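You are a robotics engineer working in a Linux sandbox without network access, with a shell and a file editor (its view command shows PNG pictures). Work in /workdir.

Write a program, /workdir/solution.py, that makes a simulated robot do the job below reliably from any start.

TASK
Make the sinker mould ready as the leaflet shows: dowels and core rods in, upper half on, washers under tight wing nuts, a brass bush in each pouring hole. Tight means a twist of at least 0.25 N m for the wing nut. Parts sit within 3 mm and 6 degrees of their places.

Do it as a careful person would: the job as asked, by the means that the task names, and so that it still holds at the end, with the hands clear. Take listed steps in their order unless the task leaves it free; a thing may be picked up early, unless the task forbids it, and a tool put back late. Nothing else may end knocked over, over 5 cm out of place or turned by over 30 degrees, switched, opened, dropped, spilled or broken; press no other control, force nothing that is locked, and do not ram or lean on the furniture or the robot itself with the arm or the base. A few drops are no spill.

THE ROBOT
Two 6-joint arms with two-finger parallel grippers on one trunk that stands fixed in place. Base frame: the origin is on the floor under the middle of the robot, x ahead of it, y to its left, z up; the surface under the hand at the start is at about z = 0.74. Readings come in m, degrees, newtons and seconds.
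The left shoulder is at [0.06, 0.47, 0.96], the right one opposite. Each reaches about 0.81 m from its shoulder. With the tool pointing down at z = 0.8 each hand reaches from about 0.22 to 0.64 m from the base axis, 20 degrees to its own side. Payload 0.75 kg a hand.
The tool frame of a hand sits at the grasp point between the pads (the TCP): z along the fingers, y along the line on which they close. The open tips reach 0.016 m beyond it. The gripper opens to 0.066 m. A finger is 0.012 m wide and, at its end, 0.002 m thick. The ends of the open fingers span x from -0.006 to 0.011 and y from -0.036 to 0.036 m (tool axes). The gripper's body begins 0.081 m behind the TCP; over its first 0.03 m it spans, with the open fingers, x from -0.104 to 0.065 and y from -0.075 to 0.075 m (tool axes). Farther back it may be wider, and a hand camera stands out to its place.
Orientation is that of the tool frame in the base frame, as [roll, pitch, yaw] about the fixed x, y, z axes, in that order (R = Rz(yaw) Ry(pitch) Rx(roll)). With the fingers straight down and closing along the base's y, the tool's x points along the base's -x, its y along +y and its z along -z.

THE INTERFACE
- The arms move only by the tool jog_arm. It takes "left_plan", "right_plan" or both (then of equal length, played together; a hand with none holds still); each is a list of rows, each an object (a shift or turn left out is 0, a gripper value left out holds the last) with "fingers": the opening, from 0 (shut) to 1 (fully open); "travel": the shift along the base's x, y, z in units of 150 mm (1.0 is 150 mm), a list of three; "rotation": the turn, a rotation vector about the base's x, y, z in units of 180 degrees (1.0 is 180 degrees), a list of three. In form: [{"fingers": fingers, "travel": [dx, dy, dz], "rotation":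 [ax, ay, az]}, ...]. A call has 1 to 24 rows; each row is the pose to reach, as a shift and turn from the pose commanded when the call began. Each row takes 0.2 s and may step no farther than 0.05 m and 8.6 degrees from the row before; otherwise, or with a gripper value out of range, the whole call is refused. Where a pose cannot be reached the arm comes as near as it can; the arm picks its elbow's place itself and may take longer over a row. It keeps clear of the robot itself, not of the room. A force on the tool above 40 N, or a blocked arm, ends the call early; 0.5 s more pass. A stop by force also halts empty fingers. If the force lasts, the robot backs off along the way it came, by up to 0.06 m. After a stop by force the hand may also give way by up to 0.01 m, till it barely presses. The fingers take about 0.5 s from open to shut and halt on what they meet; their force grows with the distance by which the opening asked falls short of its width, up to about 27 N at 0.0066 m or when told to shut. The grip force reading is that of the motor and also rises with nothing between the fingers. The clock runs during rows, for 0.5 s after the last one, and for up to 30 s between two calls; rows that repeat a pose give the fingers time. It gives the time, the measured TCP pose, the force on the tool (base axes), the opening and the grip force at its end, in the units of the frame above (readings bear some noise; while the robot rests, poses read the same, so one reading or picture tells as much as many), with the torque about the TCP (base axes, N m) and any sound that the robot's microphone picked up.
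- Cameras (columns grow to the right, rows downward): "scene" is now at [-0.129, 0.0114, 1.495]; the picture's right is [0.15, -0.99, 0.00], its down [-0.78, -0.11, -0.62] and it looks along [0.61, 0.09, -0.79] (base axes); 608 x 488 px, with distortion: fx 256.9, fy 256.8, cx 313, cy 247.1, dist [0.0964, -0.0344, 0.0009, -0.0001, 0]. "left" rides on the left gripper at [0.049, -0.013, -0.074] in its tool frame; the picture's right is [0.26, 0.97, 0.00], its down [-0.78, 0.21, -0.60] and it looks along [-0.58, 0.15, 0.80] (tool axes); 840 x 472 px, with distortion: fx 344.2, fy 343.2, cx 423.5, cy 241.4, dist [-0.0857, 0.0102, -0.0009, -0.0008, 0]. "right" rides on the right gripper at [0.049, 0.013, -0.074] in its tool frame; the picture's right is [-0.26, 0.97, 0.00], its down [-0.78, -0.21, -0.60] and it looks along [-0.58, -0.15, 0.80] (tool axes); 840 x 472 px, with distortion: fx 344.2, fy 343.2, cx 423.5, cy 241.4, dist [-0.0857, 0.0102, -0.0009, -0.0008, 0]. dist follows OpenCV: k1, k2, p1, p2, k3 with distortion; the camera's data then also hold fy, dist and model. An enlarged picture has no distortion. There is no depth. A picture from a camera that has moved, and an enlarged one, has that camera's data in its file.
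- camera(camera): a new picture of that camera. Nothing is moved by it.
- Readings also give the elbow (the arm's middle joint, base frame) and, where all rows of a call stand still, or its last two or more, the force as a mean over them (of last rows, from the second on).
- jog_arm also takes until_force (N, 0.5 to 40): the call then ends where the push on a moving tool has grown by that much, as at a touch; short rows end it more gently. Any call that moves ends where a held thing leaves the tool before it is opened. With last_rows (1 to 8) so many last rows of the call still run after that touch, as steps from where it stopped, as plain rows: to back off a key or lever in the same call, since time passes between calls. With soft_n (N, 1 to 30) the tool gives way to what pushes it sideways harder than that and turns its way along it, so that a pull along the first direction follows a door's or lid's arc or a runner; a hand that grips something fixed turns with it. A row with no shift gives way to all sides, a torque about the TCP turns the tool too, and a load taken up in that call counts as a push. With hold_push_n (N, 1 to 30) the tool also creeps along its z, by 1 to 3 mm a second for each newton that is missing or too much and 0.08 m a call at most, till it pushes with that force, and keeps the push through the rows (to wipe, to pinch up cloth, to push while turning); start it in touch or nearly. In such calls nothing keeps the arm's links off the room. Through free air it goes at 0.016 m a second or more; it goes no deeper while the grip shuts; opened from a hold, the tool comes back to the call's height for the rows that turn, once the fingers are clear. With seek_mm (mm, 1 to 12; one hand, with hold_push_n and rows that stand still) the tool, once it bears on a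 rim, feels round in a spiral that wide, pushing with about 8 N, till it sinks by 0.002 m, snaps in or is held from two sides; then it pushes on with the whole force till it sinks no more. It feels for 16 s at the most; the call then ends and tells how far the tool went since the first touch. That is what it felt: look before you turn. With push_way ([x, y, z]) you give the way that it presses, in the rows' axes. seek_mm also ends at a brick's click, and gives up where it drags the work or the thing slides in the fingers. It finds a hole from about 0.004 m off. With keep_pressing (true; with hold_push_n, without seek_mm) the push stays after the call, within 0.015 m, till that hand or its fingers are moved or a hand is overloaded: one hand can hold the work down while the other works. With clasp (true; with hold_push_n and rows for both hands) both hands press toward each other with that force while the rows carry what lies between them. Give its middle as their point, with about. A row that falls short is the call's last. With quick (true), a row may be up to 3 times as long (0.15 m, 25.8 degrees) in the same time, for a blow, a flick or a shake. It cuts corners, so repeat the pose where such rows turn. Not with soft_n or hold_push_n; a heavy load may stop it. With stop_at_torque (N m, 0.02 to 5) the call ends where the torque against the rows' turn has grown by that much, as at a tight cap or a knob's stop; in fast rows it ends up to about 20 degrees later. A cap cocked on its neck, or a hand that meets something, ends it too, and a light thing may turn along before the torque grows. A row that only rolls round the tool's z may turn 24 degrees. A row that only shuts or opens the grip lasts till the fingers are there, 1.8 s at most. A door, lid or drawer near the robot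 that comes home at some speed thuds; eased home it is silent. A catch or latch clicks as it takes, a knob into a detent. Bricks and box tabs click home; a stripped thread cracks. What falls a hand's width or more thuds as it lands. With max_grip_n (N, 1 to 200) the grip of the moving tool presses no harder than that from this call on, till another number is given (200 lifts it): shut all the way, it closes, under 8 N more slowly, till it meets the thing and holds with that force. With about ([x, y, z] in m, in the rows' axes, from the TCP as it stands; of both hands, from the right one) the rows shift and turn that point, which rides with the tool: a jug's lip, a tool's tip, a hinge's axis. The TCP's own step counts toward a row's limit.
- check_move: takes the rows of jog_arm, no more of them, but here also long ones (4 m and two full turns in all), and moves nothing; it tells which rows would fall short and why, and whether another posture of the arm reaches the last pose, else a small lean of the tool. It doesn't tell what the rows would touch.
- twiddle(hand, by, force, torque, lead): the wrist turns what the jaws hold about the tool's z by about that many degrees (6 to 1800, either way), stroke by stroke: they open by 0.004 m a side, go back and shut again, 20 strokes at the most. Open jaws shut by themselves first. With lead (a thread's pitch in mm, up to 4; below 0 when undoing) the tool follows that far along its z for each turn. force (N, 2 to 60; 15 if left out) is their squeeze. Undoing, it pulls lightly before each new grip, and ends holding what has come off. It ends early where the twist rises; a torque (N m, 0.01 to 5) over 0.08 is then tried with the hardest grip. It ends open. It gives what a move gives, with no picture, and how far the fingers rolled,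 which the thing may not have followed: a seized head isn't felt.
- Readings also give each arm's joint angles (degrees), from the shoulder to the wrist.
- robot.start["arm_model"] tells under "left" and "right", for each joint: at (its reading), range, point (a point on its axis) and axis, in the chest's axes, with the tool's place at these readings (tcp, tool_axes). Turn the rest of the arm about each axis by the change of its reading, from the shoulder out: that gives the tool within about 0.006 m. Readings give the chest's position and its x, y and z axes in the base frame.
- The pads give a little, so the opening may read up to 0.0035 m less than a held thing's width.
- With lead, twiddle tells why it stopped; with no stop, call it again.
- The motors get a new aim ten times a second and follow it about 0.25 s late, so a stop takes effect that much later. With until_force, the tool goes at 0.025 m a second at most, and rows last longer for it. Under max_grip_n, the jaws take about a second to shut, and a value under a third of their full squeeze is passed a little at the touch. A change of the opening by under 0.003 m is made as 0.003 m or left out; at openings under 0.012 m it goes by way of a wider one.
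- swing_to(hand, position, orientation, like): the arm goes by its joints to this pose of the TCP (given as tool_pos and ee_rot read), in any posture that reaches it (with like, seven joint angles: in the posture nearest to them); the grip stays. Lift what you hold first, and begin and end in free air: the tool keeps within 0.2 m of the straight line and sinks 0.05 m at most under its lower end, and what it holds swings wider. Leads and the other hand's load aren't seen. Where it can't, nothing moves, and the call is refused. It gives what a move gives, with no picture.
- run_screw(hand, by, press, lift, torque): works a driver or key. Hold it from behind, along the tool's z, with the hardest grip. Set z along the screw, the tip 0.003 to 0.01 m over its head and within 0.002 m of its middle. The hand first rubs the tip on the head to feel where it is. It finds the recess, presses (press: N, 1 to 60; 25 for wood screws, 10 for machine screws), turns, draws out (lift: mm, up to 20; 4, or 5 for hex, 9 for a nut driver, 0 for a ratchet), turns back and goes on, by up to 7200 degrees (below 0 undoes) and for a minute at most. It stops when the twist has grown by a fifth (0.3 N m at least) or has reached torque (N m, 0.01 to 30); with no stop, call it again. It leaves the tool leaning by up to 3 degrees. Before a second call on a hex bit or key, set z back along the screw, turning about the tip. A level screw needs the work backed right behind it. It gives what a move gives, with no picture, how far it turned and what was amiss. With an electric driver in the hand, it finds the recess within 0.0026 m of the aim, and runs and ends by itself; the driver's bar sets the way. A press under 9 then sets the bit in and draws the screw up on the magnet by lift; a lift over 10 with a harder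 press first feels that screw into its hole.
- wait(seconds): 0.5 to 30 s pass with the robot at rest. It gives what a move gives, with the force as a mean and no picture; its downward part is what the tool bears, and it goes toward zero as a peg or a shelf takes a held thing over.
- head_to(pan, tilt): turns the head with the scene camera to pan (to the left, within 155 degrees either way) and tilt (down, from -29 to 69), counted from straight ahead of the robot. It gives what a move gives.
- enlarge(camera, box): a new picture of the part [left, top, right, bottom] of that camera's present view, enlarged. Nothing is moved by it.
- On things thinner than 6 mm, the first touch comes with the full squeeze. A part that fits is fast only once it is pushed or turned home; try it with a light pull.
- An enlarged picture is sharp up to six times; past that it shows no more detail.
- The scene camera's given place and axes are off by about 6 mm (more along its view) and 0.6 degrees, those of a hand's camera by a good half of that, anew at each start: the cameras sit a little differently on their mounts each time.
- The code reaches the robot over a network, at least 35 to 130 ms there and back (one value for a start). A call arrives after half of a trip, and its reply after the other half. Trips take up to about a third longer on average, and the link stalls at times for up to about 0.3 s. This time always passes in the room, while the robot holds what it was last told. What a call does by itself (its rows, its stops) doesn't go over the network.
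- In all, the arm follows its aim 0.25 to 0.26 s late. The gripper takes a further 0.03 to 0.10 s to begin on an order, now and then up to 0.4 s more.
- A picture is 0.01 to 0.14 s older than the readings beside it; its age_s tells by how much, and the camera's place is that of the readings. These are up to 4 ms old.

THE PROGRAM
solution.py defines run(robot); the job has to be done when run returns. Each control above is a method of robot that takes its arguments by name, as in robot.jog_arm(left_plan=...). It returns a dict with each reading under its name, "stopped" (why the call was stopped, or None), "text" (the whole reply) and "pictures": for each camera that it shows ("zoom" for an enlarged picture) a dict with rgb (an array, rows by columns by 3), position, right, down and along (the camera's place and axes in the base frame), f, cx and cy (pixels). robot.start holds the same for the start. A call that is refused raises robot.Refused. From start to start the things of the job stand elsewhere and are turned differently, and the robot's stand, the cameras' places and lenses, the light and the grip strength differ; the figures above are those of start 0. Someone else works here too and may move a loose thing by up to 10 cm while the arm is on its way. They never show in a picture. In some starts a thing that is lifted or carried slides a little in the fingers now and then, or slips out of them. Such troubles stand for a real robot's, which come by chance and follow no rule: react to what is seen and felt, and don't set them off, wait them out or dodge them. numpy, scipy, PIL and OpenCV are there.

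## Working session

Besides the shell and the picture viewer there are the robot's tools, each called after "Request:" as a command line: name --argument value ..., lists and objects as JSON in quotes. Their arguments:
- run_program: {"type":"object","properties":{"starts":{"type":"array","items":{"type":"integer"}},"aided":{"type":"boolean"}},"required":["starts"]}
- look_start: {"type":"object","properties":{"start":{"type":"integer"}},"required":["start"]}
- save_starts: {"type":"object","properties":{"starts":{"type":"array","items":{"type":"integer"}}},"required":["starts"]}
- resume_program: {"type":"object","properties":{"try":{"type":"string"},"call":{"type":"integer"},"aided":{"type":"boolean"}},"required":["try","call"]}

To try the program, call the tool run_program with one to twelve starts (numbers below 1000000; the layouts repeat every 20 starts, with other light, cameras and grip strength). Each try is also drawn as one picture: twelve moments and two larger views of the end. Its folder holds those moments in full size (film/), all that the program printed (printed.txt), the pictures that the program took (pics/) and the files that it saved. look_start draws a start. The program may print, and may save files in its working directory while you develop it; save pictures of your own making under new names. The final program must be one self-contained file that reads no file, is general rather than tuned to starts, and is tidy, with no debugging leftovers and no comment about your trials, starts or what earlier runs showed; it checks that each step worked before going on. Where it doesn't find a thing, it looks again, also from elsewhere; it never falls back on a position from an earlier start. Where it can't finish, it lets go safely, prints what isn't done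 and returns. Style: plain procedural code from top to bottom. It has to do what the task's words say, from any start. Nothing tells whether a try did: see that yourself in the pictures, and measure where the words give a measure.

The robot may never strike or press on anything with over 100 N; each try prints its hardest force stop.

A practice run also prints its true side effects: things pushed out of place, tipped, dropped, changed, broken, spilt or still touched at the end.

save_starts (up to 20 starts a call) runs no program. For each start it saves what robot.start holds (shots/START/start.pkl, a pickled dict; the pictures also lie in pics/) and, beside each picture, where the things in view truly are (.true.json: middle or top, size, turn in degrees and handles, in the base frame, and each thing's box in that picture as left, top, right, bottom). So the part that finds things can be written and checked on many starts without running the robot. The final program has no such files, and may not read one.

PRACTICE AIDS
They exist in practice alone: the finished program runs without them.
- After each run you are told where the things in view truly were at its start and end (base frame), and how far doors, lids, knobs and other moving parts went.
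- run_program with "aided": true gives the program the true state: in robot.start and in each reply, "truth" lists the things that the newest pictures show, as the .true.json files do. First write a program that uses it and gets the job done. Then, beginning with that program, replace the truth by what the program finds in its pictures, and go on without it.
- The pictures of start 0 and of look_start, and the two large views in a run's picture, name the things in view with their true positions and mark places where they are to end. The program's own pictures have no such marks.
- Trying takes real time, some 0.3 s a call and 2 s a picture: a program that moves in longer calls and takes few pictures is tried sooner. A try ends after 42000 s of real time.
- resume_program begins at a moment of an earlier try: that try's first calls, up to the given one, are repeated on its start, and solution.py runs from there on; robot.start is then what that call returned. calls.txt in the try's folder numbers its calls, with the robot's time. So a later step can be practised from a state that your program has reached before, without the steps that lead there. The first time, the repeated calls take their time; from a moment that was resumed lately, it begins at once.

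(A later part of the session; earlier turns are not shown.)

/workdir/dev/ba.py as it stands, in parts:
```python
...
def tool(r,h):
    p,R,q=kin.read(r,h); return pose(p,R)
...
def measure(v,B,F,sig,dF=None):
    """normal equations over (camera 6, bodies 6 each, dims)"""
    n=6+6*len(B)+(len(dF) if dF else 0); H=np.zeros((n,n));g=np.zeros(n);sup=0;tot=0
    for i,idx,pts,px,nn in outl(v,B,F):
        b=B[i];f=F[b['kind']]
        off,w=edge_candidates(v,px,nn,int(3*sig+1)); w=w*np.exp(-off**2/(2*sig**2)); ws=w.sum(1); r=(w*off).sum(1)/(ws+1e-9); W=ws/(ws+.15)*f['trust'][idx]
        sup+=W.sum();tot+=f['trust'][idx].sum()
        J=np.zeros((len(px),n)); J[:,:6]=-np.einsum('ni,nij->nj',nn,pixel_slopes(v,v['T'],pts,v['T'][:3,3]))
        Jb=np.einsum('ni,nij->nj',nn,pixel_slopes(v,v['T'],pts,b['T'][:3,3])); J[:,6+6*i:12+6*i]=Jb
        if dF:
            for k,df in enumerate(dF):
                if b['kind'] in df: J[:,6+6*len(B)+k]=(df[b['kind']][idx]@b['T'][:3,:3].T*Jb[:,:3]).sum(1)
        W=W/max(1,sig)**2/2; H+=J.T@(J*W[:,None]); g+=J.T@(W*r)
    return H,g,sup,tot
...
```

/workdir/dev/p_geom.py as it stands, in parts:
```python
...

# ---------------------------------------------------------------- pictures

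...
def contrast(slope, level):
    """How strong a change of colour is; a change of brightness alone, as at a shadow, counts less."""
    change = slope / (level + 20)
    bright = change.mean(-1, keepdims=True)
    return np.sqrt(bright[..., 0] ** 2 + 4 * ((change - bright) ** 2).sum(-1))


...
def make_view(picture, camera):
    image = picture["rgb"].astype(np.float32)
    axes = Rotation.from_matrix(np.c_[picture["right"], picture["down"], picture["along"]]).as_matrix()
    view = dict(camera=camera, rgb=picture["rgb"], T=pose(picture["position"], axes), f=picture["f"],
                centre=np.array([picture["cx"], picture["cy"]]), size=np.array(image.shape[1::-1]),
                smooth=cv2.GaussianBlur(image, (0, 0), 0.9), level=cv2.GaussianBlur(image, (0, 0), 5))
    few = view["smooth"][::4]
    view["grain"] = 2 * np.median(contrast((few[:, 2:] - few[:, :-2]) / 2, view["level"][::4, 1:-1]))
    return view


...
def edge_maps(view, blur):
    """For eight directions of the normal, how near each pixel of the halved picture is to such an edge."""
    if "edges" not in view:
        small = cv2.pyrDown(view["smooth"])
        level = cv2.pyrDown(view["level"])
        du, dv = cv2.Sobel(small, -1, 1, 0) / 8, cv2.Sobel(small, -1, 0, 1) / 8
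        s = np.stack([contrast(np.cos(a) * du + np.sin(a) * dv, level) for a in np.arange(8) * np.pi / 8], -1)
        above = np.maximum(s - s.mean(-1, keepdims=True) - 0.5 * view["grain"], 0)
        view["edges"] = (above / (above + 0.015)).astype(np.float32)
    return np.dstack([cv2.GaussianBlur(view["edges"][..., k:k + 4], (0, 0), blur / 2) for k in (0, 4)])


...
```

```bash
mkdir -p /workdir/src; cd /workdir/src; cat > p1_geom.py <<'E'
"""Makes the sinker mould ready.

Everything on the bench is a wire model that is laid on the edges in the pictures. One Kalman filter holds
the places of the things together with the errors of the cameras and of the arms' readings. Each part is
taken to its seat by the cheapest chain of grips, and is set down on the way where it has to be turned up
or passed to the other hand.
"""
from types import SimpleNamespace

import cv2
import numpy as np
from scipy.spatial.transform import Rotation

MM = 0.001
DEG = np.pi / 180
TABLE = 0.74
EX, EY, EZ = np.eye(3)
HANDS = ("left", "right")


class Trouble(Exception):
    """A step did not go as it should."""


# ---------------------------------------------------------------- poses

def unit(v):
    return v / np.maximum(np.linalg.norm(v, axis=-1, keepdims=True), 1e-12)


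def turn(vector):
    return cv2.Rodrigues(np.asarray(vector, float))[0]


def turn_of(R):
    return Rotation.from_matrix(R).as_rotvec()


def pose(p=(0, 0, 0), R=np.eye(3)):
    T = np.eye(4)
    T[:3, :3], T[:3, 3] = R, p
    return T


def spin(axis, angle):
    """Poses turned by one angle or many about the x (0), y (1) or z (2) axis."""
    T = np.zeros(np.shape(angle) + (4, 4))
    i, j = (axis + 1) % 3, (axis + 2) % 3
    T[..., i, i] = T[..., j, j] = np.cos(angle)
    T[..., j, i], T[..., i, j] = np.sin(angle), -np.sin(angle)
    T[..., axis, axis] = T[..., 3, 3] = 1
    return T


def inverse(T):
    return pose(-T[:3, :3].T @ T[:3, 3], T[:3, :3].T)


def apply(T, points):
    return np.asarray(points) @ T[:3, :3].T + T[:3, 3]


def nudge(T, d):
    """T shifted by d[:3] and turned about its own origin by d[3:], both in the outer axes."""
    return pose(T[:3, 3] + d[:3], turn(d[3:]) @ T[:3, :3])


def gap(A, B):
    """The nudge that takes B to A."""
    return np.r_[A[:3, 3] - B[:3, 3], turn_of(A[:3, :3] @ B[:3, :3].T)]


def lever(start, end):
    """Restates a nudge about the point start as one about the point end."""
    M = np.eye(6)
    M[:3, 3:] = np.cross(np.eye(3), end - start).T
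    return M


def both(R):
    """Restates a nudge given in the axes R in the outer axes."""
    return np.kron(np.eye(2), R)


def raised(T, height):
    return pose(EZ * height) @ T


def yaw_of(T):
    return np.arctan2(T[1, 0], T[0, 0])


def angle_between(a, b):
    return np.arccos(np.clip(a @ b, -1, 1))


def doubt(shift, angle):
    """The covariance of a nudge from its deviations in millimetres and degrees, one for all axes or one each."""
    return np.diag(np.r_[np.ones(3) * shift * MM, np.ones(3) * angle * DEG] ** 2)


# ---------------------------------------------------------------- wire models (millimetres)

def loft(lo, hi, smooth=False, trust=(1, 1, 1), colour=None):
    """A convex solid between two polygons; trust weighs its lower, side and upper edges."""
    lo, hi = np.array(lo, float) * MM, np.array(hi, float) * MM
    middle = (lo + hi).mean(0) / 2
    lo2, hi2 = np.roll(lo, -1, 0), np.roll(hi, -1, 0)
    normals = np.vstack([np.cross(hi2 - lo, hi - lo2), np.cross(lo, lo2).sum(0), np.cross(hi, hi2).sum(0)])
    anchors = np.vstack([(lo + lo2 + hi + hi2) / 4, lo.mean(0), hi.mean(0)])
    normals = unit(normals) * np.sign((normals * (anchors - middle)).sum(1, keepdims=True))
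    edges = []
    for i in range(len(lo)):
        edges += [(lo[i], lo2[i], normals[i], normals[-2], True, trust[0]),
                  (lo[i], hi[i], normals[i], normals[(i - 1) % len(lo)], not smooth, trust[1]),
                  (hi[i], hi2[i], normals[i], normals[-1], True, trust[2])]
    corners = np.vstack([lo, hi])
    return dict(edges=edges, corners=corners, normals=normals, offsets=(normals * anchors).sum(1), colour=colour,
                middle=middle, radius=np.linalg.norm(corners - middle, axis=1).max())


def box(x0, x1, y0, y1, z0, z1, trust=(1, 1, 1), colour=None):
    plan = [(x0, y0), (x1, y0), (x1, y1), (x0, y1)]
    return loft([(x, y, z0) for x, y in plan], [(x, y, z1) for x, y in plan], False, trust, colour)


def oval(x, y, z, rx, ry=None, count=24):
    a = np.arange(count) * 2 * np.pi / count
    grow = 2 / (1 + np.cos(np.pi / count))
    return np.c_[x + grow * rx * np.cos(a), y + grow * (ry or rx) * np.sin(a), np.full(count, z)]


def round_bar(x, y, z0, z1, r0, r1=None, trust=(1, 1, 1), colour=None):
    return loft(oval(x, y, z0, r0), oval(x, y, z1, r1 or r0), True, trust, colour)


def mark(points, normal=EZ, trust=1, closed=True):
    """A line drawn on a face, such as the rim of a hole."""
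    points = np.array(points, float) * MM
    ends = zip(points, np.roll(points, -1, 0) if closed else points[1:])
    return dict(edges=[(a, b, normal, normal, True, trust) for a, b in ends])


def shape(step, *pieces):
    """The pieces' solids, and their edges as points about step millimetres apart."""
    rows = []
    for piece in pieces:
        for a, b, n1, n2, sharp, trust in piece["edges"]:
            length = np.linalg.norm(b - a)
            count = int(length / (step * MM) + 0.63) or 1
            rows += [(a + (b - a) * (i + 0.5) / count, (b - a) / length, n1, n2, sharp,
                      trust * min(1, length / count / (step * MM)) ** 0.5) for i in range(count) if trust]
    names = ("point", "tangent", "n1", "n2", "sharp", "trust")
    form = SimpleNamespace(**{name: np.array(column) for name, column in zip(names, zip(*rows))})
    form.solids = [piece for piece in pieces if "corners" in piece]
    form.corners = np.vstack([solid["corners"] for solid in form.solids])
    form.middle = (form.corners.min(0) + form.corners.max(0)) / 2
    form.radius = np.linalg.norm(form.corners - form.middle, axis=1).max()
    return form

E
cat > p2_forms.py <<'E'

# The mould base has its origin under the middle of its plate, x along the row of cavities and the ledge at -y.
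BLOCK_Y, BLOCK_TOP, UPPER_TOP, STUD_TOP = 18, 32, 48, 60
STUD_X, DOWEL_X, DOWEL_Y = (-106, 106), (-89, 89), 15
CAVITY_X = (-68, -34, 0, 34, 68)
BOARD_TOP = 12


def base_form():
    y, z = BLOCK_Y, BLOCK_TOP
    pieces = [box(-130, 130, -55, 55, 0, 9.7, (0.05, 0.3, 0.5), "dark"),
              box(-120, 120, y - 26, y + 26, 9.7, z, (0.3, 1, 1), "light"),
              box(-84, 84, -45, y - 26, 9.7, 25, (0.1, 0.3, 0.3), "dark"),
              box(-84, 84, -45, -41.5, 25, 28, (0, 0.3, 0.3))]
    for i, x in enumerate(CAVITY_X):
        pieces.append(mark(oval(x, y, z, 6.5 + 0.74 * i, 9.7 + 1.1 * i), trust=0.7))
        pieces += [mark([(x + s, y + t * 16, z), (x + s, y + t * 25, z)], trust=0.5, closed=False)
                   for s in (-2.15, 2.15) for t in (-1, 1)]
    pieces += [round_bar(x, y, z, STUD_TOP - 0.5, 3.9, trust=(0.3, 0.7, 0.3)) for x in STUD_X]
    pieces += [mark(oval(x, y + DOWEL_Y, z, 5.1)) for x in DOWEL_X]
    pieces += [mark([(x, y - 26, 11), (x, y - 26, z - 1)], -EY, closed=False) for x in (-112, -100)]
    return shape(4, *pieces)


def upper_form():
    holes = [(x, 0, 5.2) for x in CAVITY_X] + [(x, 0, 4.7) for x in STUD_X] + [(x, DOWEL_Y, 5.3) for x in DOWEL_X]
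    return shape(4, box(-120, 120, -26, 26, -8, 8, (0.3, 1, 1), "light"),
                 mark([(-112, -25, 8), (-112, -17, 8), (-100, -17, 8), (-100, -25, 8)], closed=False),
                 *[mark(oval(x, y, 8, r)) for x, y, r in holes])


def nut_board_form():
    return shape(6, box(-130, 130, -110, 110, 0, BOARD_TOP, (0, 0.3, 1), "wood"),
                 box(-45, 45, -25, 1, BOARD_TOP, 22, (0.2, 0.5, 0.7)),
                 *[mark(oval(x, -12, 22, 5.6), trust=1.5) for x in (-25, 25)],
                 *[round_bar(x, -65, BOARD_TOP, 16.6, 2.6, trust=(0, 0.3, 0.3)) for x in (30, 90)])


def rod_board_form():
    return shape(6, box(-130, 130, -110, 110, 0, BOARD_TOP, (0, 0.3, 1), "wood"),
                 box(-115, 115, 52, 78, BOARD_TOP, 22, (0.2, 0.5, 0.7)),
                 box(-115, 115, -15, -9, BOARD_TOP, 16.5, (0.1, 0.3, 0.3)),
                 *[mark(oval(46 * i, 65, 22, 5.6), trust=1.5) for i in range(-2, 3)])


def nut_form():
    wing = np.array([(7.5, 0, -8.9), (17.9, 0, -0.9), (19.2, 0, 5.2), (17.5, 0, 9.2), (11.1, 0, 9), (7, 0, 1.3)])
    return shape(1.3, round_bar(0, 0, -10, -0.6, 7.75, 7.55, colour="light"),
                 *[loft(wing * [s, 1, 1] - 1.5 * EY, wing * [s, 1, 1] + 1.5 * EY, colour="light") for s in (-1, 1)],
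                 mark(oval(0, 0, -10, 4.4), -EZ, 0.7), mark(oval(0, 0, -0.6, 4.4), EZ, 0.7))


def finger_form(side):
    """One finger in the tool's axes with the jaws shut; only its tip is true enough to be fitted."""
    mirror = np.array([1, side, 1])
    tip = np.array([(-1.75, 0, 16.7), (8.1, 0, 16.7), (8.1, 1.7, 16.7), (-1.75, 1.7, 16.7)]) * mirror
    waist = np.array([(-9.75, 2.2, -6.3), (12.85, 2.4, -6.3), (12.7, 11.7, -6.3), (-9.75, 11.7, -6.3)]) * mirror
    root = 2 * waist - tip
    heel = np.array([(-27, 7, -60), (21, 7, -60), (21, 38, -60), (-27, 38, -60)]) * mirror
    knuckle = [oval(8, -48, y, 18, count=12)[:, [0, 2, 1]] * mirror for y in (6, 28)]
    return shape(0.9, loft(waist, tip, True, (0, 1, 1)),
                 *[loft(*ends, trust=(0, 0, 0)) for ends in ((root, waist), (heel, root), knuckle)])


# A small part has its origin in its middle and z along its axis: up when it is seated, for a rod toward its tip.
FORMS = {
    "base": base_form(), "nut board": nut_board_form(), "rod board": rod_board_form(),
    "upper": upper_form(), "nut": nut_form(),
    "dowel": shape(1.5, round_bar(0, 0, -15, -13.7, 3.6, 4.85, (0.3, 0.7, 0)),
                   round_bar(0, 0, -13.7, 12.5, 4.85, trust=(0.3, 1, 0.3), colour="dark"),
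                   round_bar(0, 0, 12.5, 15, 4.85, 3.7, (0, 1, 1))),
    "washer": shape(1.5, round_bar(0, 0, -2, 2, 10.9, colour="dark"),
                    mark(oval(0, 0, 2, 4.5), EZ, 0.5), mark(oval(0, 0, -2, 4.5), -EZ, 0.5)),
    "rod": shape(2.5, box(-6.1, 6.1, -6.1, 6.1, -44, -14.5, colour="orange"),
                 round_bar(0, 0, -14.5, 43.5, 1.8, trust=(0.3, 1, 0.7), colour="dark")),
    "bush": shape(2, round_bar(0, 0, -3.4, 11.2, 10.8, colour="brass"),
                  round_bar(0, 0, -11, -3.4, 4.5, trust=(1, 1, 0.3), colour="brass")),
    "finger -": finger_form(-1), "finger +": finger_form(1),
}
FITTINGS = ("base", "nut board", "rod board")
PARTS = dict(dowel=2, rod=5, upper=1, washer=2, nut=2, bush=5)

E
cat > p3_arm.py <<'E'

# ---------------------------------------------------------------- the arms

SHOULDER = {"left": np.array([0.06, 0.47, 0.96]), "right": np.array([0.06, -0.47, 0.96])}
UPPER_ARM, FOREARM, WRIST_TO_TCP = np.array([0.06, 0, 0.3]), 0.3, 0.2
JOINT_AXES = (2, 1, 1, 0, 1, 0)
JOINT_LOW, JOINT_HIGH = np.array([[-100, -70, 20, -130, 10, -176], [100, 70, 165, 130, 124, 176]]) * DEG
LONGEST_REACH = 0.599
STIFFNESS = np.array([43, 265, 227, 10, 37, 10.4])
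FRICTION_LAG = np.array([0.2, 1.2, 0.55, 0.2, 0.3, 0.25]) * DEG
DOWN = spin(1, np.pi)


def chain(hand, q):
    """The tool's pose, and a point on the axis and the axis of each joint, at the joint angles q."""
    links = (SHOULDER[hand], 0 * EX, UPPER_ARM, FOREARM * EX, 0 * EX, 0 * EX)
    T, points, axes = np.eye(4), [], []
    for link, axis, angle in zip(links, JOINT_AXES, q - [0, 0, np.pi / 2, 0, 0, 0]):
        T = T @ pose(link) @ spin(axis, angle)
        points.append(T[:3, 3])
        axes.append(T[:3, axis])
    return T @ pose(WRIST_TO_TCP * EX) @ spin(1, np.pi / 2), np.array(points), np.array(axes)


def joints_for(hand, T):
    """The joint angles for one tool pose or many, and how far the wrist then is from the shoulder."""
    wrist = T[..., :3, 3] - WRIST_TO_TCP * T[..., :3, 2] - SHOULDER[hand]
    reach = np.linalg.norm(wrist, axis=-1)
    upper, crook = np.linalg.norm(UPPER_ARM), np.arctan2(UPPER_ARM[0], UPPER_ARM[2])
    waist = np.arctan2(wrist[..., 1], wrist[..., 0])
    shoulder = (np.arctan2(np.hypot(wrist[..., 0], wrist[..., 1]), wrist[..., 2]) - crook
                - np.arccos(np.clip((upper ** 2 + reach ** 2 - FOREARM ** 2) / (2 * upper * reach), -1, 1)))
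    elbow = np.pi + crook - np.arccos(np.clip((upper ** 2 + FOREARM ** 2 - reach ** 2) / (2 * upper * FOREARM), -1, 1))
    M = spin(1, np.pi / 2 - shoulder - elbow) @ spin(2, -waist) @ T @ spin(1, -np.pi / 2)
    return np.stack([waist, shoulder, elbow, np.arctan2(M[..., 1, 0], -M[..., 2, 0]),
                     np.arccos(np.clip(M[..., 0, 0], -1, 1)), np.arctan2(M[..., 0, 1], M[..., 0, 2])], -1), reach


def yielding(hand, q, load, pull=(0, 0, 0)):
    """How far the joints give way under the arm's weight, a load (kg) and a pull (N) that the tool exerts."""
    T, points, axes = chain(hand, q)
    torque = np.zeros(6)
    for place, count, force in ((points[2], 2, 16.6 * EZ), (points[3], 3, 4.9 * EZ),
                                (T[:3, 3], 6, (0.7 + 9.8 * load) * EZ + pull)):
        torque[:count] += (axes[:count] * np.cross(place - points[:count], force)).sum(1)
    return torque / STIFFNESS


# The filter's state: the scene camera's error, then for each arm the errors of its joints' zeros, of its stand,
# what is left over near its present posture and the error of its camera's mount, then a nudge for each thing.
SCENE = slice(0, 6)
ZEROS, STAND, LOCAL, MOUNT = ({hand: slice(6 + 24 * i + 6 * k, 12 + 24 * i + 6 * k) for i, hand in enumerate(HANDS)}
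                              for k in range(4))
FIRST_THING = 54
LOCAL_DOUBT = doubt(0.45, 0.13)


def stand_of(job, hand):
    return nudge(pose(SHOULDER[hand]), job.error[STAND[hand]]) @ pose(-SHOULDER[hand])


def tool_of(job, hand, q=None):
    """Where the tool truly is when the joints read q, or now."""
    q = job.arms[hand].q if q is None else q
    return nudge(stand_of(job, hand) @ chain(hand, q + job.error[ZEROS[hand]])[0], job.error[LOCAL[hand]])


def readings_for(job, hand, T):
    """What the joints read with the tool truly at one pose or many, and the wrist's reach."""
    local = job.error[LOCAL[hand]]
    T = np.array(T)
    T[..., :3, :3] = turn(-local[3:]) @ T[..., :3, :3]
    T[..., :3, 3] -= local[:3]
    q, reach = joints_for(hand, inverse(stand_of(job, hand)) @ T)
    return q - job.error[ZEROS[hand]], reach


def solve(job, hand, T):
    q, reach = readings_for(job, hand, T)
    if np.any(reach > LONGEST_REACH) or np.any(q < JOINT_LOW) or np.any(q > JOINT_HIGH):
        raise Trouble(f"out of the {hand} hand's reach")
    return q


def tool_sway(job, hand, point):
    """How errors of the state nudge the tool, about point."""
    T, points, axes = chain(hand, job.arms[hand].q + job.error[ZEROS[hand]])
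    M = np.zeros((6, len(job.P)))
    M[:, ZEROS[hand]] = np.vstack([np.cross(axes, point - points).T, axes.T])
    M[:, STAND[hand]] = lever(SHOULDER[hand], point)
    M[:, LOCAL[hand]] = lever(T[:3, 3], point)
    return M


def loosen(job, hand, keep):
    """Forgets all but the share keep of what is known about the arm's error near its last posture."""
    part = LOCAL[hand]
    job.error[part] *= keep
    job.P[part] *= keep
    job.P[:, part] *= keep
    job.P[part, part] += (1 - keep ** 2) * LOCAL_DOUBT


def note_posture(job, hand, T):
    arm = job.arms[hand]
    moved = gap(T, arm.read)
    loosen(job, hand, np.exp(-np.linalg.norm(moved[:3]) / 0.25 - np.linalg.norm(moved[3:]) / 1.5))
    arm.read, arm.q = T, joints_for(hand, T)[0]


def read_pose(reply, hand):
    return pose(reply[hand + "_tool_pos"], Rotation.from_euler("xyz", reply[hand + "_ee_rot"], degrees=True).as_matrix())


def note_readings(job, reply):
    for hand, arm in job.arms.items():
        note_posture(job, hand, read_pose(reply, hand))
        arm.opening, arm.force = reply[hand + "_opening"], np.array(reply[hand + "_wrist_force"])

E
cat > p4_see.py <<'E'

# ---------------------------------------------------------------- edges in pictures

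def camera_pose(picture):
    axes = Rotation.from_matrix(np.c_[picture["right"], picture["down"], picture["along"]]).as_matrix()
    return pose(picture["position"], axes)


def contrast(slope, level):
    """How strong a change of colour is; a change of brightness alone, as at a shadow, counts less."""
    change = slope / (level + 20)
    bright = change.mean(-1, keepdims=True)
    return np.sqrt(bright[..., 0] ** 2 + 4 * ((change - bright) ** 2).sum(-1))


def make_view(picture, camera):
    """An enlarged picture, which has no distortion, made ready for fitting."""
    image = picture["rgb"].astype(np.float32)
    view = SimpleNamespace(camera=camera, read=camera_pose(picture), f=picture["f"], edges=None,
                           centre=np.array([picture["cx"], picture["cy"]]), size=np.array(image.shape[1::-1]),
                           smooth=cv2.GaussianBlur(image, (0, 0), 0.9), level=cv2.GaussianBlur(image, (0, 0), 5))
    few = view.smooth[::4]
    view.grain = 2 * np.median(contrast((few[:, 2:] - few[:, :-2]) / 2, view.level[::4, 1:-1]))
    return view


def project(view, points):
    """The pixels and depths of points."""
    local = apply(inverse(view.T), points)
    depth = local[..., 2:]
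    return local[..., :2] / np.maximum(depth, 0.005) * view.f + view.centre, depth[..., 0]


def within(view, pixels, border):
    return (pixels > border).all(-1) & (pixels < view.size - 1 - border).all(-1)


def pixel_slopes(view, points, origin):
    """How the pixels of points change with a nudge of their body about origin."""
    x, y, z = apply(inverse(view.T), points).T
    shift = np.stack([np.c_[1 / z, 0 * z, -x / z ** 2], np.c_[0 * z, 1 / z, -y / z ** 2]], 1) * view.f @ view.T[:3, :3].T
    return np.concatenate([shift, np.cross((points - origin)[:, None], shift)], 2)


def hidden_by(form, T, points, eye, margin):
    """Which points a form at T, grown by margin, hides from the eye."""
    back = inverse(T)
    points, eye = apply(back, points), apply(back, eye)
    rays = eye - points
    ways = unit(rays)

    def passing(middle, radius):
        to = middle - eye
        return np.flatnonzero(to @ to - (ways @ to) ** 2 < (radius + 2 * abs(margin)) ** 2)

    hidden = np.zeros(len(points), bool)
    for solid in form.solids if len(passing(form.middle, form.radius)) else ():
        near = passing(solid["middle"], solid["radius"])
        room = solid["offsets"] + margin - points[near] @ solid["normals"].T
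        speed = rays[near] @ solid["normals"].T
        t = room / np.where(np.abs(speed) < 1e-9, 1e-9, speed)
        hidden[near] |= np.where(speed <= -1e-9, t, 0).max(1, initial=0) < np.where(speed > -1e-9, t, 1).min(1, initial=1)
    return hidden


def in_sight(view, points, blockers):
    pixels, depth = project(view, points)
    keep = (depth > 0.015) & within(view, pixels, 4)
    for form, T, margin in blockers:
        if keep.any():
            keep[keep] = ~hidden_by(form, T, points[keep], view.T[:3, 3], margin)
    return keep


def outline(view, form, T, blockers):
    """The edge points of a form that a view shows: their trust, places, pixels and normals in the picture."""
    way = unit(apply(inverse(T), view.T[:3, 3]) - form.point)
    a, b = (form.n1 * way).sum(1), (form.n2 * way).sum(1)
    index = np.flatnonzero((a * b < 0) | (form.sharp & (np.maximum(a, b) > 0.12)))
    index = index[in_sight(view, apply(T, form.point[index]), [(form, T, -0.2 * MM)] + blockers)]
    points = apply(T, form.point[index])
    pixels = project(view, points)[0]
    along = project(view, points + 0.1 * MM * form.tangent[index] @ T[:3, :3].T)[0] - pixels
    return form.trust[index], points, pixels, unit(along[:, ::-1] * [1, -1])


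def sample(image, pixels):
    pixels = pixels.astype(np.float32)
    return cv2.remap(image, pixels[..., 0], pixels[..., 1], cv2.INTER_LINEAR, borderMode=cv2.BORDER_REPLICATE)


def nearest_edges(view, pixels, normals, blur):
    """For each pixel, how far along its normal the picture has an edge within about blur, and how surely (0 to 1)."""
    reach = int(3 * blur + 1)
    line = pixels[:, None] + np.arange(-reach - 2, reach + 3)[None, :, None] * normals[:, None]
    side = 1.5 * normals[:, None, ::-1] * [1, -1]
    colour = sum(sample(view.smooth, line + k * side) for k in (-1, 0, 1)) / 3
    strength = contrast((colour[:, 2:] - colour[:, :-2]) / 2, sample(view.level, pixels[:, None]))
    left, here, right = strength[:, :-2], strength[:, 1:-1], strength[:, 2:]
    peak = (here > left) & (here >= right)
    offset = np.arange(-reach, reach + 1) + 0.5 * (left - right) / np.minimum(left - 2 * here + right, -1e-9) * peak
    above = np.maximum(here - view.grain, 0)
    weight = peak * above / (above + 0.03) * np.exp(-offset ** 2 / (2 * blur ** 2))
    total = weight.sum(1)
    return (weight * offset).sum(1) / (total + 1e-9), total / (total + 0.15)


def edge_maps(view, blur):
    """For eight directions of the normal, how near each pixel of the halved picture is to such an edge."""
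    if view.edges is None:
        small, level = cv2.pyrDown(view.smooth), cv2.pyrDown(view.level)
        du, dv = cv2.Sobel(small, -1, 1, 0) / 8, cv2.Sobel(small, -1, 0, 1) / 8
        s = np.stack([contrast(np.cos(a) * du + np.sin(a) * dv, level) for a in np.arange(8) * np.pi / 8], -1)
        above = np.maximum(s - s.mean(-1, keepdims=True) - 0.5 * view.grain, 0)
        view.edges = {0: (above / (above + 0.015)).astype(np.float32)}
    level = max(1, int(round(2 * np.log2(blur))))
    if level not in view.edges:
        view.edges[level] = np.dstack([cv2.GaussianBlur(view.edges[0][..., k:k + 4], (0, 0), 2 ** (level / 2 - 1))
                                       for k in (0, 4)])
    return view.edges[level]


def edge_score(maps, pixels, normals, trust):
    way = np.round(np.arctan2(normals[..., 1], normals[..., 0]) / (np.pi / 8)).astype(int) % 8
    at = np.clip(np.round(pixels / 2).astype(int), 0, np.array(maps.shape[1::-1]) - 1)
    return maps[at[..., 1], at[..., 0], way] @ trust / trust.sum()


def search(view, trust, pixels, normals, slopes, spread):
    """The nudge, drawn from the covariance spread, that lays an outline best on the picture's edges."""
    dice = np.random.default_rng(0)
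    pick = dice.permutation(len(pixels))[:300]
    trust, pixels, normals = trust[pick], pixels[pick].astype(np.float32), normals[pick]
    root = np.linalg.cholesky(spread + 1e-14 * np.eye(6))
    moves = (slopes[pick] @ root).astype(np.float32)
    scale = np.sqrt((moves ** 2).sum((1, 2)).mean())
    count = int(np.clip(80 * scale, 500, 3000))
    tries, width = dice.normal(size=(count, 6)) * dice.uniform(0.2, 1.3, (count, 1)), 1.0
    while True:
        moved = pixels + np.tensordot(tries.astype(np.float32), moves, (1, 2))
        score = edge_score(edge_maps(view, max(1.5, 0.25 * width * scale)), moved, normals, trust)
        best = tries[np.argsort(-score * (1 - 0.004 * (tries ** 2).sum(1)))[:count // 100 + 10]]
        if width * scale < 2.5:
            return root @ best[0]
        width *= 0.6
        tries = np.vstack([best, np.repeat(best, 30, 0) + 0.5 * width * dice.normal(size=(30 * len(best), 6))])


def fit(view, form, T, spread, blockers, d=None):
    """Lays a form, believed at T with the covariance spread, on a view, beginning at the nudge d if one is given.

    Gives the nudge, what the edges tell of it as an information matrix and vector, the share of the outline
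    that lies on edges and the outline's weight; or None where too little of the form is in sight.
    """
    trust, points, pixels, normals = outline(view, form, T if d is None else nudge(T, d), blockers)
    if trust.sum() < 10:
        return None
    if d is None:
        slopes = pixel_slopes(view, points, T[:3, 3])
        across = np.einsum("ni,nij->nj", normals, slopes)
        vague = np.sqrt(((across @ spread) * across).sum(1).mean()) > 1.8
        d = search(view, trust, pixels, normals, slopes, spread) if vague else np.zeros(6)
    for blur in (2.6, 2, 1.5, 1.2, 1.2):
        placed = nudge(T, d)
        trust, points, pixels, normals = outline(view, form, placed, blockers)
        if trust.sum() < 8:
            return None
        offset, sure = nearest_edges(view, pixels, normals, blur)
        across = np.einsum("ni,nij->nj", normals, pixel_slopes(view, points, placed[:3, 3]))
        weighed = across.T * trust * sure / (2 * blur ** 2)
        H = weighed @ across
        g = weighed @ offset + H @ d
        d = spread @ np.linalg.solve(np.eye(6) + H @ spread, g)
    return SimpleNamespace(d=d, H=H, g=g, support=trust @ sure / trust.sum(), weight=trust.sum(), T=nudge(T, d))


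# ---------------------------------------------------------------- the filter

def place_of(job, thing):
    """A thing's pose on the bench; one that is held is kept in the axes of its tool."""
    return tool_of(job, thing.hand) @ thing.T if thing.hand else thing.T


def believe(job, thing, T, spread, hand=None):
    thing.T, thing.hand = T, hand
    job.P[thing.slot] = job.P[:, thing.slot] = 0
    job.P[thing.slot, thing.slot] = spread


def known(job, *kinds):
    return [thing for thing in job.things if thing.T is not None and (not kinds or thing.kind in kinds)]


def fingers_of(job, hand):
    half = job.arms[hand].opening / 2
    return [SimpleNamespace(kind=kind, T=pose(side * half * EY), hand=hand, slot=None)
            for kind, side in (("finger -", -1), ("finger +", 1))]


def aim_view(job, view):
    """Sets a view's pose to where its camera truly is."""
    if view.camera == "scene":
        view.T = nudge(view.read, job.error[SCENE])
    else:
        view.T = tool_of(job, view.camera) @ nudge(job.arms[view.camera].mount, job.error[MOUNT[view.camera]])


def relative_sway(job, view, thing):
    """How errors of the state nudge a thing against the camera of a view."""
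    point = place_of(job, thing)[:3, 3]
    M = tool_sway(job, thing.hand, point) if thing.hand else np.zeros((6, len(job.P)))
    if thing.slot:
        M[:, thing.slot] = both(tool_of(job, thing.hand)[:3, :3]) if thing.hand else np.eye(6)
    if view.camera == "scene":
        M[:, SCENE] = -lever(view.T[:3, 3], point)
    else:
        M -= tool_sway(job, view.camera, point)
        M[:, MOUNT[view.camera]] = -lever(view.T[:3, 3], point) @ both(tool_of(job, view.camera)[:3, :3])
    return M


def learn(job, M, spread, H, g):
    """Takes in information (H, g) about the nudge M @ state, whose covariance before it was spread."""
    gain = job.P @ M.T @ np.linalg.inv(np.eye(6) + H @ spread)
    change = gain @ g
    job.P -= gain @ H @ M @ job.P
    job.P = (job.P + job.P.T) / 2
    job.error += change[:FIRST_THING]
    for thing in known(job):
        thing.T = nudge(thing.T, change[thing.slot])


def blockers_for(job, view, thing):
    fingers = fingers_of(job, view.camera) if view.camera in HANDS else []
    return [(FORMS[other.kind], place_of(job, other), (-0.2 if other.kind in FITTINGS + ("upper",) else 0.7) * MM)
            for other in known(job) + fingers if other is not thing and (other.slot or other.kind != thing.kind)]


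def model_doubt(view, thing, T):
    """What a wire model's own faults and a blurred outline leave open, however many edges agree."""
    radius = FORMS[thing.kind].radius
    ray = T[:3, 3] - view.T[:3, 3]
    spread = doubt(0.12, 0.15 / (radius / MM) / DEG)
    spread[:3, :3] += np.outer(ray, ray) * (0.22 * MM / radius) ** 2
    return spread


def sight(job, view, thing, d=None):
    """Fits a thing in a view, and learns from it if the picture bears the fit out."""
    aim_view(job, view)
    T, M = place_of(job, thing), relative_sway(job, view, thing)
    spread = M @ job.P @ M.T + model_doubt(view, thing, T)
    blockers = blockers_for(job, view, thing)
    found = fit(view, FORMS[thing.kind], T, spread, blockers, d)
    if found:
        found.good = borne_out(job, view, thing.kind, found, blockers)
        if found.good:
            learn(job, M, spread, found.H, found.g)
    return found


def rough_shift(job, view, anchor):
    """The nudge of the anchor by which all that is well known falls on the edges of a badly aimed view."""
    aim_view(job, view)
    sure = [thing for thing in known(job) if not thing.hand]
    lines = [outline(view, FORMS[thing.kind], thing.T, blockers_for(job, view, thing)) for thing in sure]
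    trust, points, pixels, normals = (np.concatenate(column) for column in zip(*lines))
    M = relative_sway(job, view, anchor)
    return search(view, trust, pixels, normals, pixel_slopes(view, points, anchor.T[:3, 3]), M @ job.P @ M.T)


def borne_out(job, view, kind, found, blockers):
    return found.support > 0.42


def hand_view(job, hand):
    picture = job.robot.enlarge(camera=hand, box=[120, 0, 720, 337])["pictures"]["zoom"]
    view = make_view(picture, hand)
    note_posture(job, hand, view.read @ inverse(job.arms[hand].mount))
    return view


def look(job, hand, *wanted, rough=False):
    """Takes a picture with a hand's camera and learns from it; gives the fits of the wanted things."""
    view = hand_view(job, hand)
    if job.arms[hand].held is None:
        for finger in fingers_of(job, hand):
            sight(job, view, finger)
    aim_view(job, view)
    things = [thing for thing in known(job) if thing.hand in (None, hand) and thing not in wanted]
    weights = [outline(view, FORMS[thing.kind], place_of(job, thing), [])[0].sum() for thing in things]
    for rank, i in enumerate(np.argsort(weights)[::-1][:7]):
        if weights[i] > 30:
            sight(job, view, things[i], rough_shift(job, view, things[i]) if rough and not rank else None)
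    return [sight(job, view, thing) for thing in wanted]

E
```

```text
(no output)
```

```bash
cd /workdir/src; cat > p6_move.py <<'E'

# ---------------------------------------------------------------- moving

FULL_OPENING = 66 * MM
PARKED = {hand: pose([0.25, SHOULDER[hand][1], 1.05]) @ DOWN for hand in HANDS}


def send(job, hand, aims, opening=None, **options):
    """Commands the joint angles in aims one after the other."""
    arm = job.arms[hand]
    start, poses = chain(hand, arm.aim)[0], []
    for a, b in zip([arm.aim] + aims, aims):
        count = 1
        while True:
            path = [chain(hand, a + (b - a) * i / count)[0] for i in range(count + 1)]
            steps = np.array([gap(*pair) for pair in zip(path[1:], path)])
            excess = max(np.linalg.norm(steps[:, :3], axis=1).max() / 0.04, np.linalg.norm(steps[:, 3:], axis=1).max() / 0.146)
            if excess <= 1:
                break
            count = int(count * excess) + 1
        poses += path[1:]
    grip = {} if opening is None else {"fingers": float(np.clip(opening / FULL_OPENING, 0, 1))}
    while poses:
        steps = [gap(T, start) for T in poses[:20]]
        rows = [dict(travel=list(d[:3] / 0.15), rotation=list(d[3:] / np.pi), **grip) for d in steps]
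        reply = job.robot.jog_arm(**{hand + "_plan": rows}, **options)
        note_readings(job, reply)
        if reply["stopped"] or "out of reach" in reply["text"]:
            arm.aim, arm.astray = arm.q, True
            raise Trouble(f"the {hand} arm stopped: {reply['stopped'] or 'out of reach'}")
        start, poses = poses[len(steps) - 1], poses[20:]
    arm.aim = aims[-1]


def swing(job, hand, q):
    """Goes by the joints to the readings q, after which the commanded pose is known again."""
    arm = job.arms[hand]
    aim = q + yielding(hand, q, arm.load)
    T = chain(hand, aim)[0]
    angles = Rotation.from_matrix(T[:3, :3]).as_euler("xyz", degrees=True)
    like = np.insert(aim / DEG * ([1] * 6 if hand == "right" else [-1, 1, 1, -1, 1, -1]), 2, 0)
    note_readings(job, job.robot.swing_to(hand=hand, position=list(T[:3, 3]), orientation=list(angles), like=list(like)))
    arm.aim, arm.astray, arm.way = aim, False, np.zeros(6)


def follow(job, hand, path, rest=0, **options):
    """Goes through a list of joint readings, leading each joint by its sag and its friction."""
    arm = job.arms[hand]
    aims = []
    for last, q in zip([arm.q] + path, path):
        way = np.where(np.abs(q - last) > 0.02 * DEG, np.sign(q - last), arm.way)
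        if not aims and (way != arm.way)[1:3].any():
            aims.append(last + yielding(hand, last, arm.load) + 0.7 * way * FRICTION_LAG)
        arm.way = way
        aims.append(q + yielding(hand, q, arm.load) + way * FRICTION_LAG)
    send(job, hand, aims + aims[-1:] * rest, **options)


def line_to(job, hand, T, pace):
    """The joint readings along the straight way to T, about pace apart."""
    start = tool_of(job, hand)
    d = gap(T, start)
    count = int(max(np.linalg.norm(d[:3]) / pace, np.linalg.norm(d[3:]) / (6 * DEG))) + 1
    return list(solve(job, hand, np.array([nudge(start, d * (i + 1) / count) for i in range(count)])))


def glide(job, hand, T, pace=10 * MM, **options):
    follow(job, hand, line_to(job, hand, T, pace), **options)


def creep(job, hand, T, rows=2):
    """A small move to T that builds on how far each joint now trails its command."""
    arm = job.arms[hand]
    change = solve(job, hand, T) - arm.q
    way = np.where(np.abs(change) > 0.02 * DEG, np.sign(change), arm.way)
    turned = arm.q + yielding(hand, arm.q, arm.load) + 0.8 * way * FRICTION_LAG
    start = np.where(way == arm.way, arm.aim, turned)
    arm.way = way
    send(job, hand, [start + change * (i + 1) / rows for i in range(rows)])


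def set_jaws(job, hand, opening, **options):
    send(job, hand, [job.arms[hand].aim], opening, **options)


def new_job(robot):
    job = SimpleNamespace(robot=robot, arms={}, things=[], error=np.zeros(FIRST_THING))
    for kind in FITTINGS + tuple(kind for kind, count in PARTS.items() for _ in range(count)):
        first = FIRST_THING + 6 * len(job.things)
        job.things.append(SimpleNamespace(kind=kind, T=None, hand=None, slot=slice(first, first + 6)))
    job.base = job.things[0]
    job.P = np.zeros((job.things[-1].slot.stop,) * 2)
    job.P[SCENE, SCENE] = doubt(6, 0.55)
    for hand in HANDS:
        read = read_pose(robot.start, hand)
        job.arms[hand] = SimpleNamespace(read=read, mount=inverse(read) @ camera_pose(robot.start["pictures"][hand]),
                                         held=None, load=0, astray=True)
        job.P[ZEROS[hand], ZEROS[hand]] = np.diag(np.array([0.8, 0.4, 0.4, 2.6, 2.6, 2.6]) * DEG) ** 2
        job.P[STAND[hand], STAND[hand]] = doubt(np.array([9, 3, 2]), np.array([0.3, 0.4, 0.05]))
        job.P[LOCAL[hand], LOCAL[hand]] = LOCAL_DOUBT
        job.P[MOUNT[hand], MOUNT[hand]] = doubt(np.array([3, 3.2, 4.5]), 0.3)
    note_readings(job, robot.start)
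    return job

E
cat > ../dev/aid.py <<'E'

# ---- practice helpers
np.set_printoptions(precision=2,suppress=True,linewidth=200)
import pickle,time
U6=np.repeat([1e3,1/DEG],3)
NAMES={'sinker mould base':'base','core rod':'rod','brass sprue bush':'bush','upper mould half':'upper','steel dowel':'dowel','thick washer':'washer'}
def from_truth(job,truth):
    for t in truth:
        k=NAMES.get(t['name'])
        if not k or t['tilt']>1: continue
        T=pose(t['centre'])@spin(2,t['yaw']*DEG)
        if k=='base': T[2,3]=TABLE
        if k=='rod': T=T@spin(0,-np.pi/2)
        th=[x for x in job.things if x.kind==k and x.T is None][0]
        believe(job,th,T,doubt(np.array([.5,.5,.01 if k=='base' else .4]),np.array([.01,.01,.5]) if k=='base' else .5))
    T=max(known(job,'washer'),key=lambda b:b.T[1,3]).T; c=apply(T,[.09,.065,0]);c[2]=TABLE
    believe(job,job.things[1],pose(c,T[:3,:3]),doubt(np.array([1,1,.01]),np.array([.01,.01,.7])))
    T=[b for b in known(job,'bush') if abs(b.T[2,3]-.765)<.0006][0].T
    c=apply(T,[round((T[1,3]-c[1]-.59)/.046)*.046,-.065,0]);c[2]=TABLE
    believe(job,job.things[2],pose(c,T[:3,:3]),doubt(np.array([2,2,.01]),np.array([.01,.01,1])))
def ori(p,yaw=0,tilt=0): return pose(p)@spin(2,yaw*DEG)@spin(1,tilt*DEG)@DOWN
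def save(job,name):
    r=job.robot; job.robot=None; pickle.dump(job,open(name+'.pkl','wb')); job.robot=r
    print('SAVED',name,'call',getattr(r,'_n',None))
def load(robot,f):
    job=pickle.load(open(f,'rb')); job.robot=robot; return job
def overlay(job,view,name):
    aim_view(job,view); im=(255*(view.smooth/255)**.7).astype(np.uint8)
    for th in known(job)+(fingers_of(job,view.camera) if view.camera!='scene' else []):
        for u,v in outline(view,FORMS[th.kind],place_of(job,th),blockers_for(job,view,th))[2]: cv2.circle(im,(int(u*16),int(v*16)),8,(255,0,255),-1,cv2.LINE_AA,4)
    cv2.imwrite(name+'.jpg',im[...,::-1])
_hv=hand_view
def hand_view(job,hand):
    global LAST
    LAST=_hv(job,hand); return LAST
def snap(job,name): overlay(job,LAST,name)
def calib(job):
    for h in HANDS: swing(job,h,joints_for(h,PARKED[h])[0])
    for h in HANDS:
        s=1 if h=='left' else -1; B=job.base.T[:3,3]
        for i,(p,yaw,tilt) in enumerate([((.36,.13,.90),-s*140,0),((.40,.1,.90),-s*70,-20),((.42,.3,.88),-s*20,-30),((.42,.35,.88),s*50,15),((.40,.2,.88),s*100,0)]):
            follow(job,h,[solve(job,h,ori([p[0],s*p[1],p[2]],yaw,tilt))])
            e0=tool_of(job,h); t=time.process_time(); look(job,h,rough=i<3); print(h,gap(tool_of(job,h),e0)*U6,round(time.process_time()-t,1)); snap(job,f'cal_{h}{i}')
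        print(job.error[ZEROS[h]]/DEG,job.error[STAND[h]]*U6,job.error[MOUNT[h]]*U6)
        follow(job,h,[joints_for(h,PARKED[h])[0]])
E
cat > ../dev/logwrap.py <<'E'

class _Logged:
    def __init__(s, robot):
        s._r = robot; s.start = robot.start; s.Refused = robot.Refused; s._log = []; s._n = 0
        s._add('start', {}, robot.start)
    def _add(s, n, k, r):
        d = {a: b for a, b in r.items() if a != 'pictures'}
        d['pictures'] = {c: {a: b for a, b in p.items() if a != 'rgb'} for c, p in r.get('pictures', {}).items()}
        s._log.append((n, k, d))
    def note(s, **k): s._log.append(('note', k, {}))
    def __getattr__(s, n):
        def f(**k):
            r = getattr(s._r, n)(**k); s._n += 1; s._add(n, k, r); return r
        return f
_run = run
def run(robot):
    import pickle, sys, traceback, contextlib
    w = _Logged(robot)
    with open('out.txt', 'w', buffering=1) as f, contextlib.redirect_stdout(f):
        try: _run(w)
        except Exception: traceback.print_exc(file=f)
        finally: pickle.dump(w._log, open('log.pkl', 'wb'))
E
cat > ../dev/e1.py <<'E'
def run(robot):
    job=new_job(robot); from_truth(job,robot.start['truth']); calib(job); save(job,'cal')
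    rng=np.random.default_rng(0); h='left'; E=[]
    while len(E)<10:
        T=ori([rng.uniform(.3,.45),rng.uniform(0,.3),.85],rng.uniform(-180,180),rng.uniform(-20,20))
        try: q=solve(job,h,raised(T,.045)); solve(job,h,T)
        except Trouble: continue
        if q[4]<.4 or abs(q[5])>2.5: continue
        follow(job,h,[q]); e=[]
        glide(job,h,raised(T,.012),pace=.008); e.append(gap(tool_of(job,h),raised(T,.012))[:3])
        for z in (.008,.004,.004,.004,0):
            creep(job,h,raised(T,z)); e.append(gap(tool_of(job,h),raised(T,z))[:3])
        E.append(e); print((np.array(e)*1e3).round(1).tolist()); glide(job,h,raised(T,.045),pace=.02)
    print(np.sqrt((np.array(E)**2).mean(0))*1e3)
    robot.head_to(pan=0,tilt=52)
    follow(job,h,[solve(job,h,ori([.33,.1,.92],90,0))]); follow(job,'right',[solve(job,'right',ori([.33,-.2,.92],0,0))])
    robot.camera(camera='scene'); robot.enlarge(camera='scene',box=[200,130,440,320])
E
cat > ../dev/mk.sh <<'E'
cd /workdir; cat src/p[1-9]_*.py dev/aid.py dev/$1.py dev/logwrap.py > solution.py; python3 -c "import solution"
E
bash ../dev/mk.sh e1
```

```text
(no output)
```

Request:
run_program --starts '[0]' --aided true

```text
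start 0: the program ran to its end; ended at 175 s after 113 calls; force stops 0; side effects: none; picture: runs/011_start0/film.png
truly, at the start (base frame, m): sinker mould base middle [0.445, 0.026, 0.77], turned 43.0 degrees; core rod middle [0.491, 0.478, 0.746], turned 18.0 degrees; brass sprue bush middle [0.304, 0.347, 0.751], turned -91.0 degrees; core rod middle [0.394, 0.361, 0.758], turned -90.0 degrees; brass sprue bush middle [0.354, 0.472, 0.751], turned -179.0 degrees; core rod middle [0.394, 0.315, 0.758], turned -90.0 degrees; brass sprue bush middle [0.505, 0.315, 0.765], turned -90.0 degrees; core rod middle [0.394, 0.269, 0.758], turned -90.0 degrees; brass sprue bush middle [0.382, 0.416, 0.763], turned -97.0 degrees; core rod middle [0.394, 0.223, 0.758], turned -90.0 degrees; brass sprue bush middle [0.318, 0.294, 0.751], turned -61.0 degrees; upper mould half middle [0.505, -0.275, 0.76], turned -90.0 degrees; steel dowel middle [0.32, -0.318, 0.755], turned 95.0 degrees; thick washer middle [0.375, -0.185, 0.761], turned -90.0 degrees; steel dowel middle [0.455, -0.308, 0.767], turned 59.0 degrees; thick washer middle [0.375, -0.245, 0.761], turned -90.0 degrees
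truly, at the end (base frame, m): sinker mould base middle [0.445, 0.026, 0.77], turned 43.0 degrees; core rod middle [0.491, 0.478, 0.746], turned 18.0 degrees; brass sprue bush middle [0.304, 0.347, 0.751], turned -91.0 degrees; core rod middle [0.394, 0.361, 0.758], turned -90.0 degrees; brass sprue bush middle [0.354, 0.472, 0.751], turned -179.0 degrees; core rod middle [0.394, 0.315, 0.758], turned -90.0 degrees; brass sprue bush middle [0.505, 0.315, 0.765], turned -90.0 degrees; core rod middle [0.394, 0.269, 0.758], turned -90.0 degrees; brass sprue bush middle [0.382, 0.416, 0.763], turned -97.0 degrees; core rod middle [0.394, 0.223, 0.758], turned -90.0 degrees; brass sprue bush middle [0.318, 0.294, 0.751], turned -61.0 degrees; upper mould half middle [0.505, -0.275, 0.76], turned -90.0 degrees; steel dowel middle [0.32, -0.318, 0.755], turned 95.0 degrees; thick washer middle [0.375, -0.185, 0.761], turned -90.0 degrees; steel dowel middle [0.455, -0.308, 0.767], turned 59.0 degrees; thick washer middle [0.375, -0.245, 0.761], turned -90.0 degrees
```

```bash
cd /workdir; d=$(ls -d runs/* | tail -1); echo $d; cat $d/out.txt; ls $d/pics | tail -4
```

```text
runs/011_start0
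left [ 0.05 -4.52  1.16 -0.14 -1.46  0.7 ] 0.6
left [-0.85  1.07 -0.77  0.36 -0.23  0.  ] 0.3
left [-1.41  0.32  0.04  0.16 -0.08 -0.02] 0.3
left [-0.43  2.13 -1.39  0.32  0.21 -0.03] 0.3
left [-0.48 -0.03 -0.08 -0.34 -0.16  0.01] 0.2
[-0.33 -0.09 -0.54  1.51 -0.48 -1.44] [-4.5  -2.23  0.75  0.08  0.45 -0.  ] [-0.24  0.36  1.55 -0.21 -0.36 -0.47]
right [-4.93  7.35 -0.2   3.61 -0.77 -2.98] 0.4
right [ 0.28 -0.    0.68 -0.42 -0.16  0.21] 0.4
right [-0.17 -0.6   0.2   0.03 -0.02  0.02] 0.3
right [-0.11 -1.45 -1.02 -0.25  0.15 -0.06] 0.3
right [ 0.54  0.32  0.12  0.11 -0.25 -0.09] 0.2
[-0.37  0.02 -0.31  1.61 -2.74  1.75] [-10.7   -2.58   1.24   0.09   0.28  -0.  ] [ 1.43  5.23 -3.38 -0.11  0.11  0.31]
SAVED cal call 24
[[-1.2, -1.2, 0.6], [0.3, -0.0, -0.7], [0.5, -1.0, 1.2], [-0.7, -0.4, -0.6], [0.3, 0.2, -0.6], [-0.4, -0.9, 1.7]]
[[-0.1, 1.5, -1.6], [-0.3, 0.4, 0.1], [0.1, -0.4, -0.8], [-1.3, 0.3, -1.8], [-0.4, -0.4, 0.5], [0.1, 0.0, 0.8]]
[[0.5, 0.7, -1.5], [-0.5, 0.1, 0.1], [-1.2, 0.1, -1.3], [2.5, -1.7, 0.8], [-0.3, 0.2, -0.3], [-0.1, 0.5, 0.2]]
[[-1.6, 0.2, -1.7], [0.2, 0.7, -0.6], [1.3, -0.6, 0.8], [-1.6, 0.3, -3.4], [1.1, -0.5, -0.6], [0.3, -0.3, 1.3]]
[[-0.1, 1.6, -1.4], [-0.2, -0.9, -0.5], [0.2, 0.2, 0.1], [0.4, -0.9, 0.2], [0.5, -1.1, 0.3], [-0.5, 0.5, -1.0]]
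[[-0.9, 0.8, -0.7], [-0.8, 0.7, -2.4], [1.1, -0.1, 0.8], [0.6, -0.9, 0.2], [-1.2, 1.2, -1.4], [0.8, -0.5, 2.4]]
[[-0.1, 1.6, -2.4], [-0.4, 0.9, -2.0], [1.1, -1.2, 1.2], [0.5, -0.3, 0.1], [-0.7, 1.0, -0.8], [-0.6, 1.8, -1.8]]
[[1.4, 1.2, -0.4], [0.1, 0.5, -0.3], [-0.7, -0.2, 0.2], [1.2, -1.4, 0.0], [1.1, -1.5, 0.0], [-1.2, 0.5, -0.6]]
[[-0.3, 1.8, -1.5], [-0.1, 0.2, -1.0], [-0.2, -0.6, 0.4], [0.7, -0.0, 0.1], [0.0, 0.5, -0.7], [-0.4, -0.3, -0.4]]
[[-1.2, -0.6, 0.2], [1.0, 0.7, -0.2], [-0.0, 0.4, -0.3], [0.1, 0.0, -1.9], [-0.2, -0.3, -1.7], [0.2, 1.2, 0.2]]
[[0.93 1.23 1.37]
 [0.48 0.59 1.1 ]
 [0.8  0.59 0.81]
 [1.17 0.83 1.38]
 [0.7  0.83 0.87]
 [0.56 0.83 1.24]]
136_scene.json
136_scene.png
137_zoom.json
137_zoom.png
```

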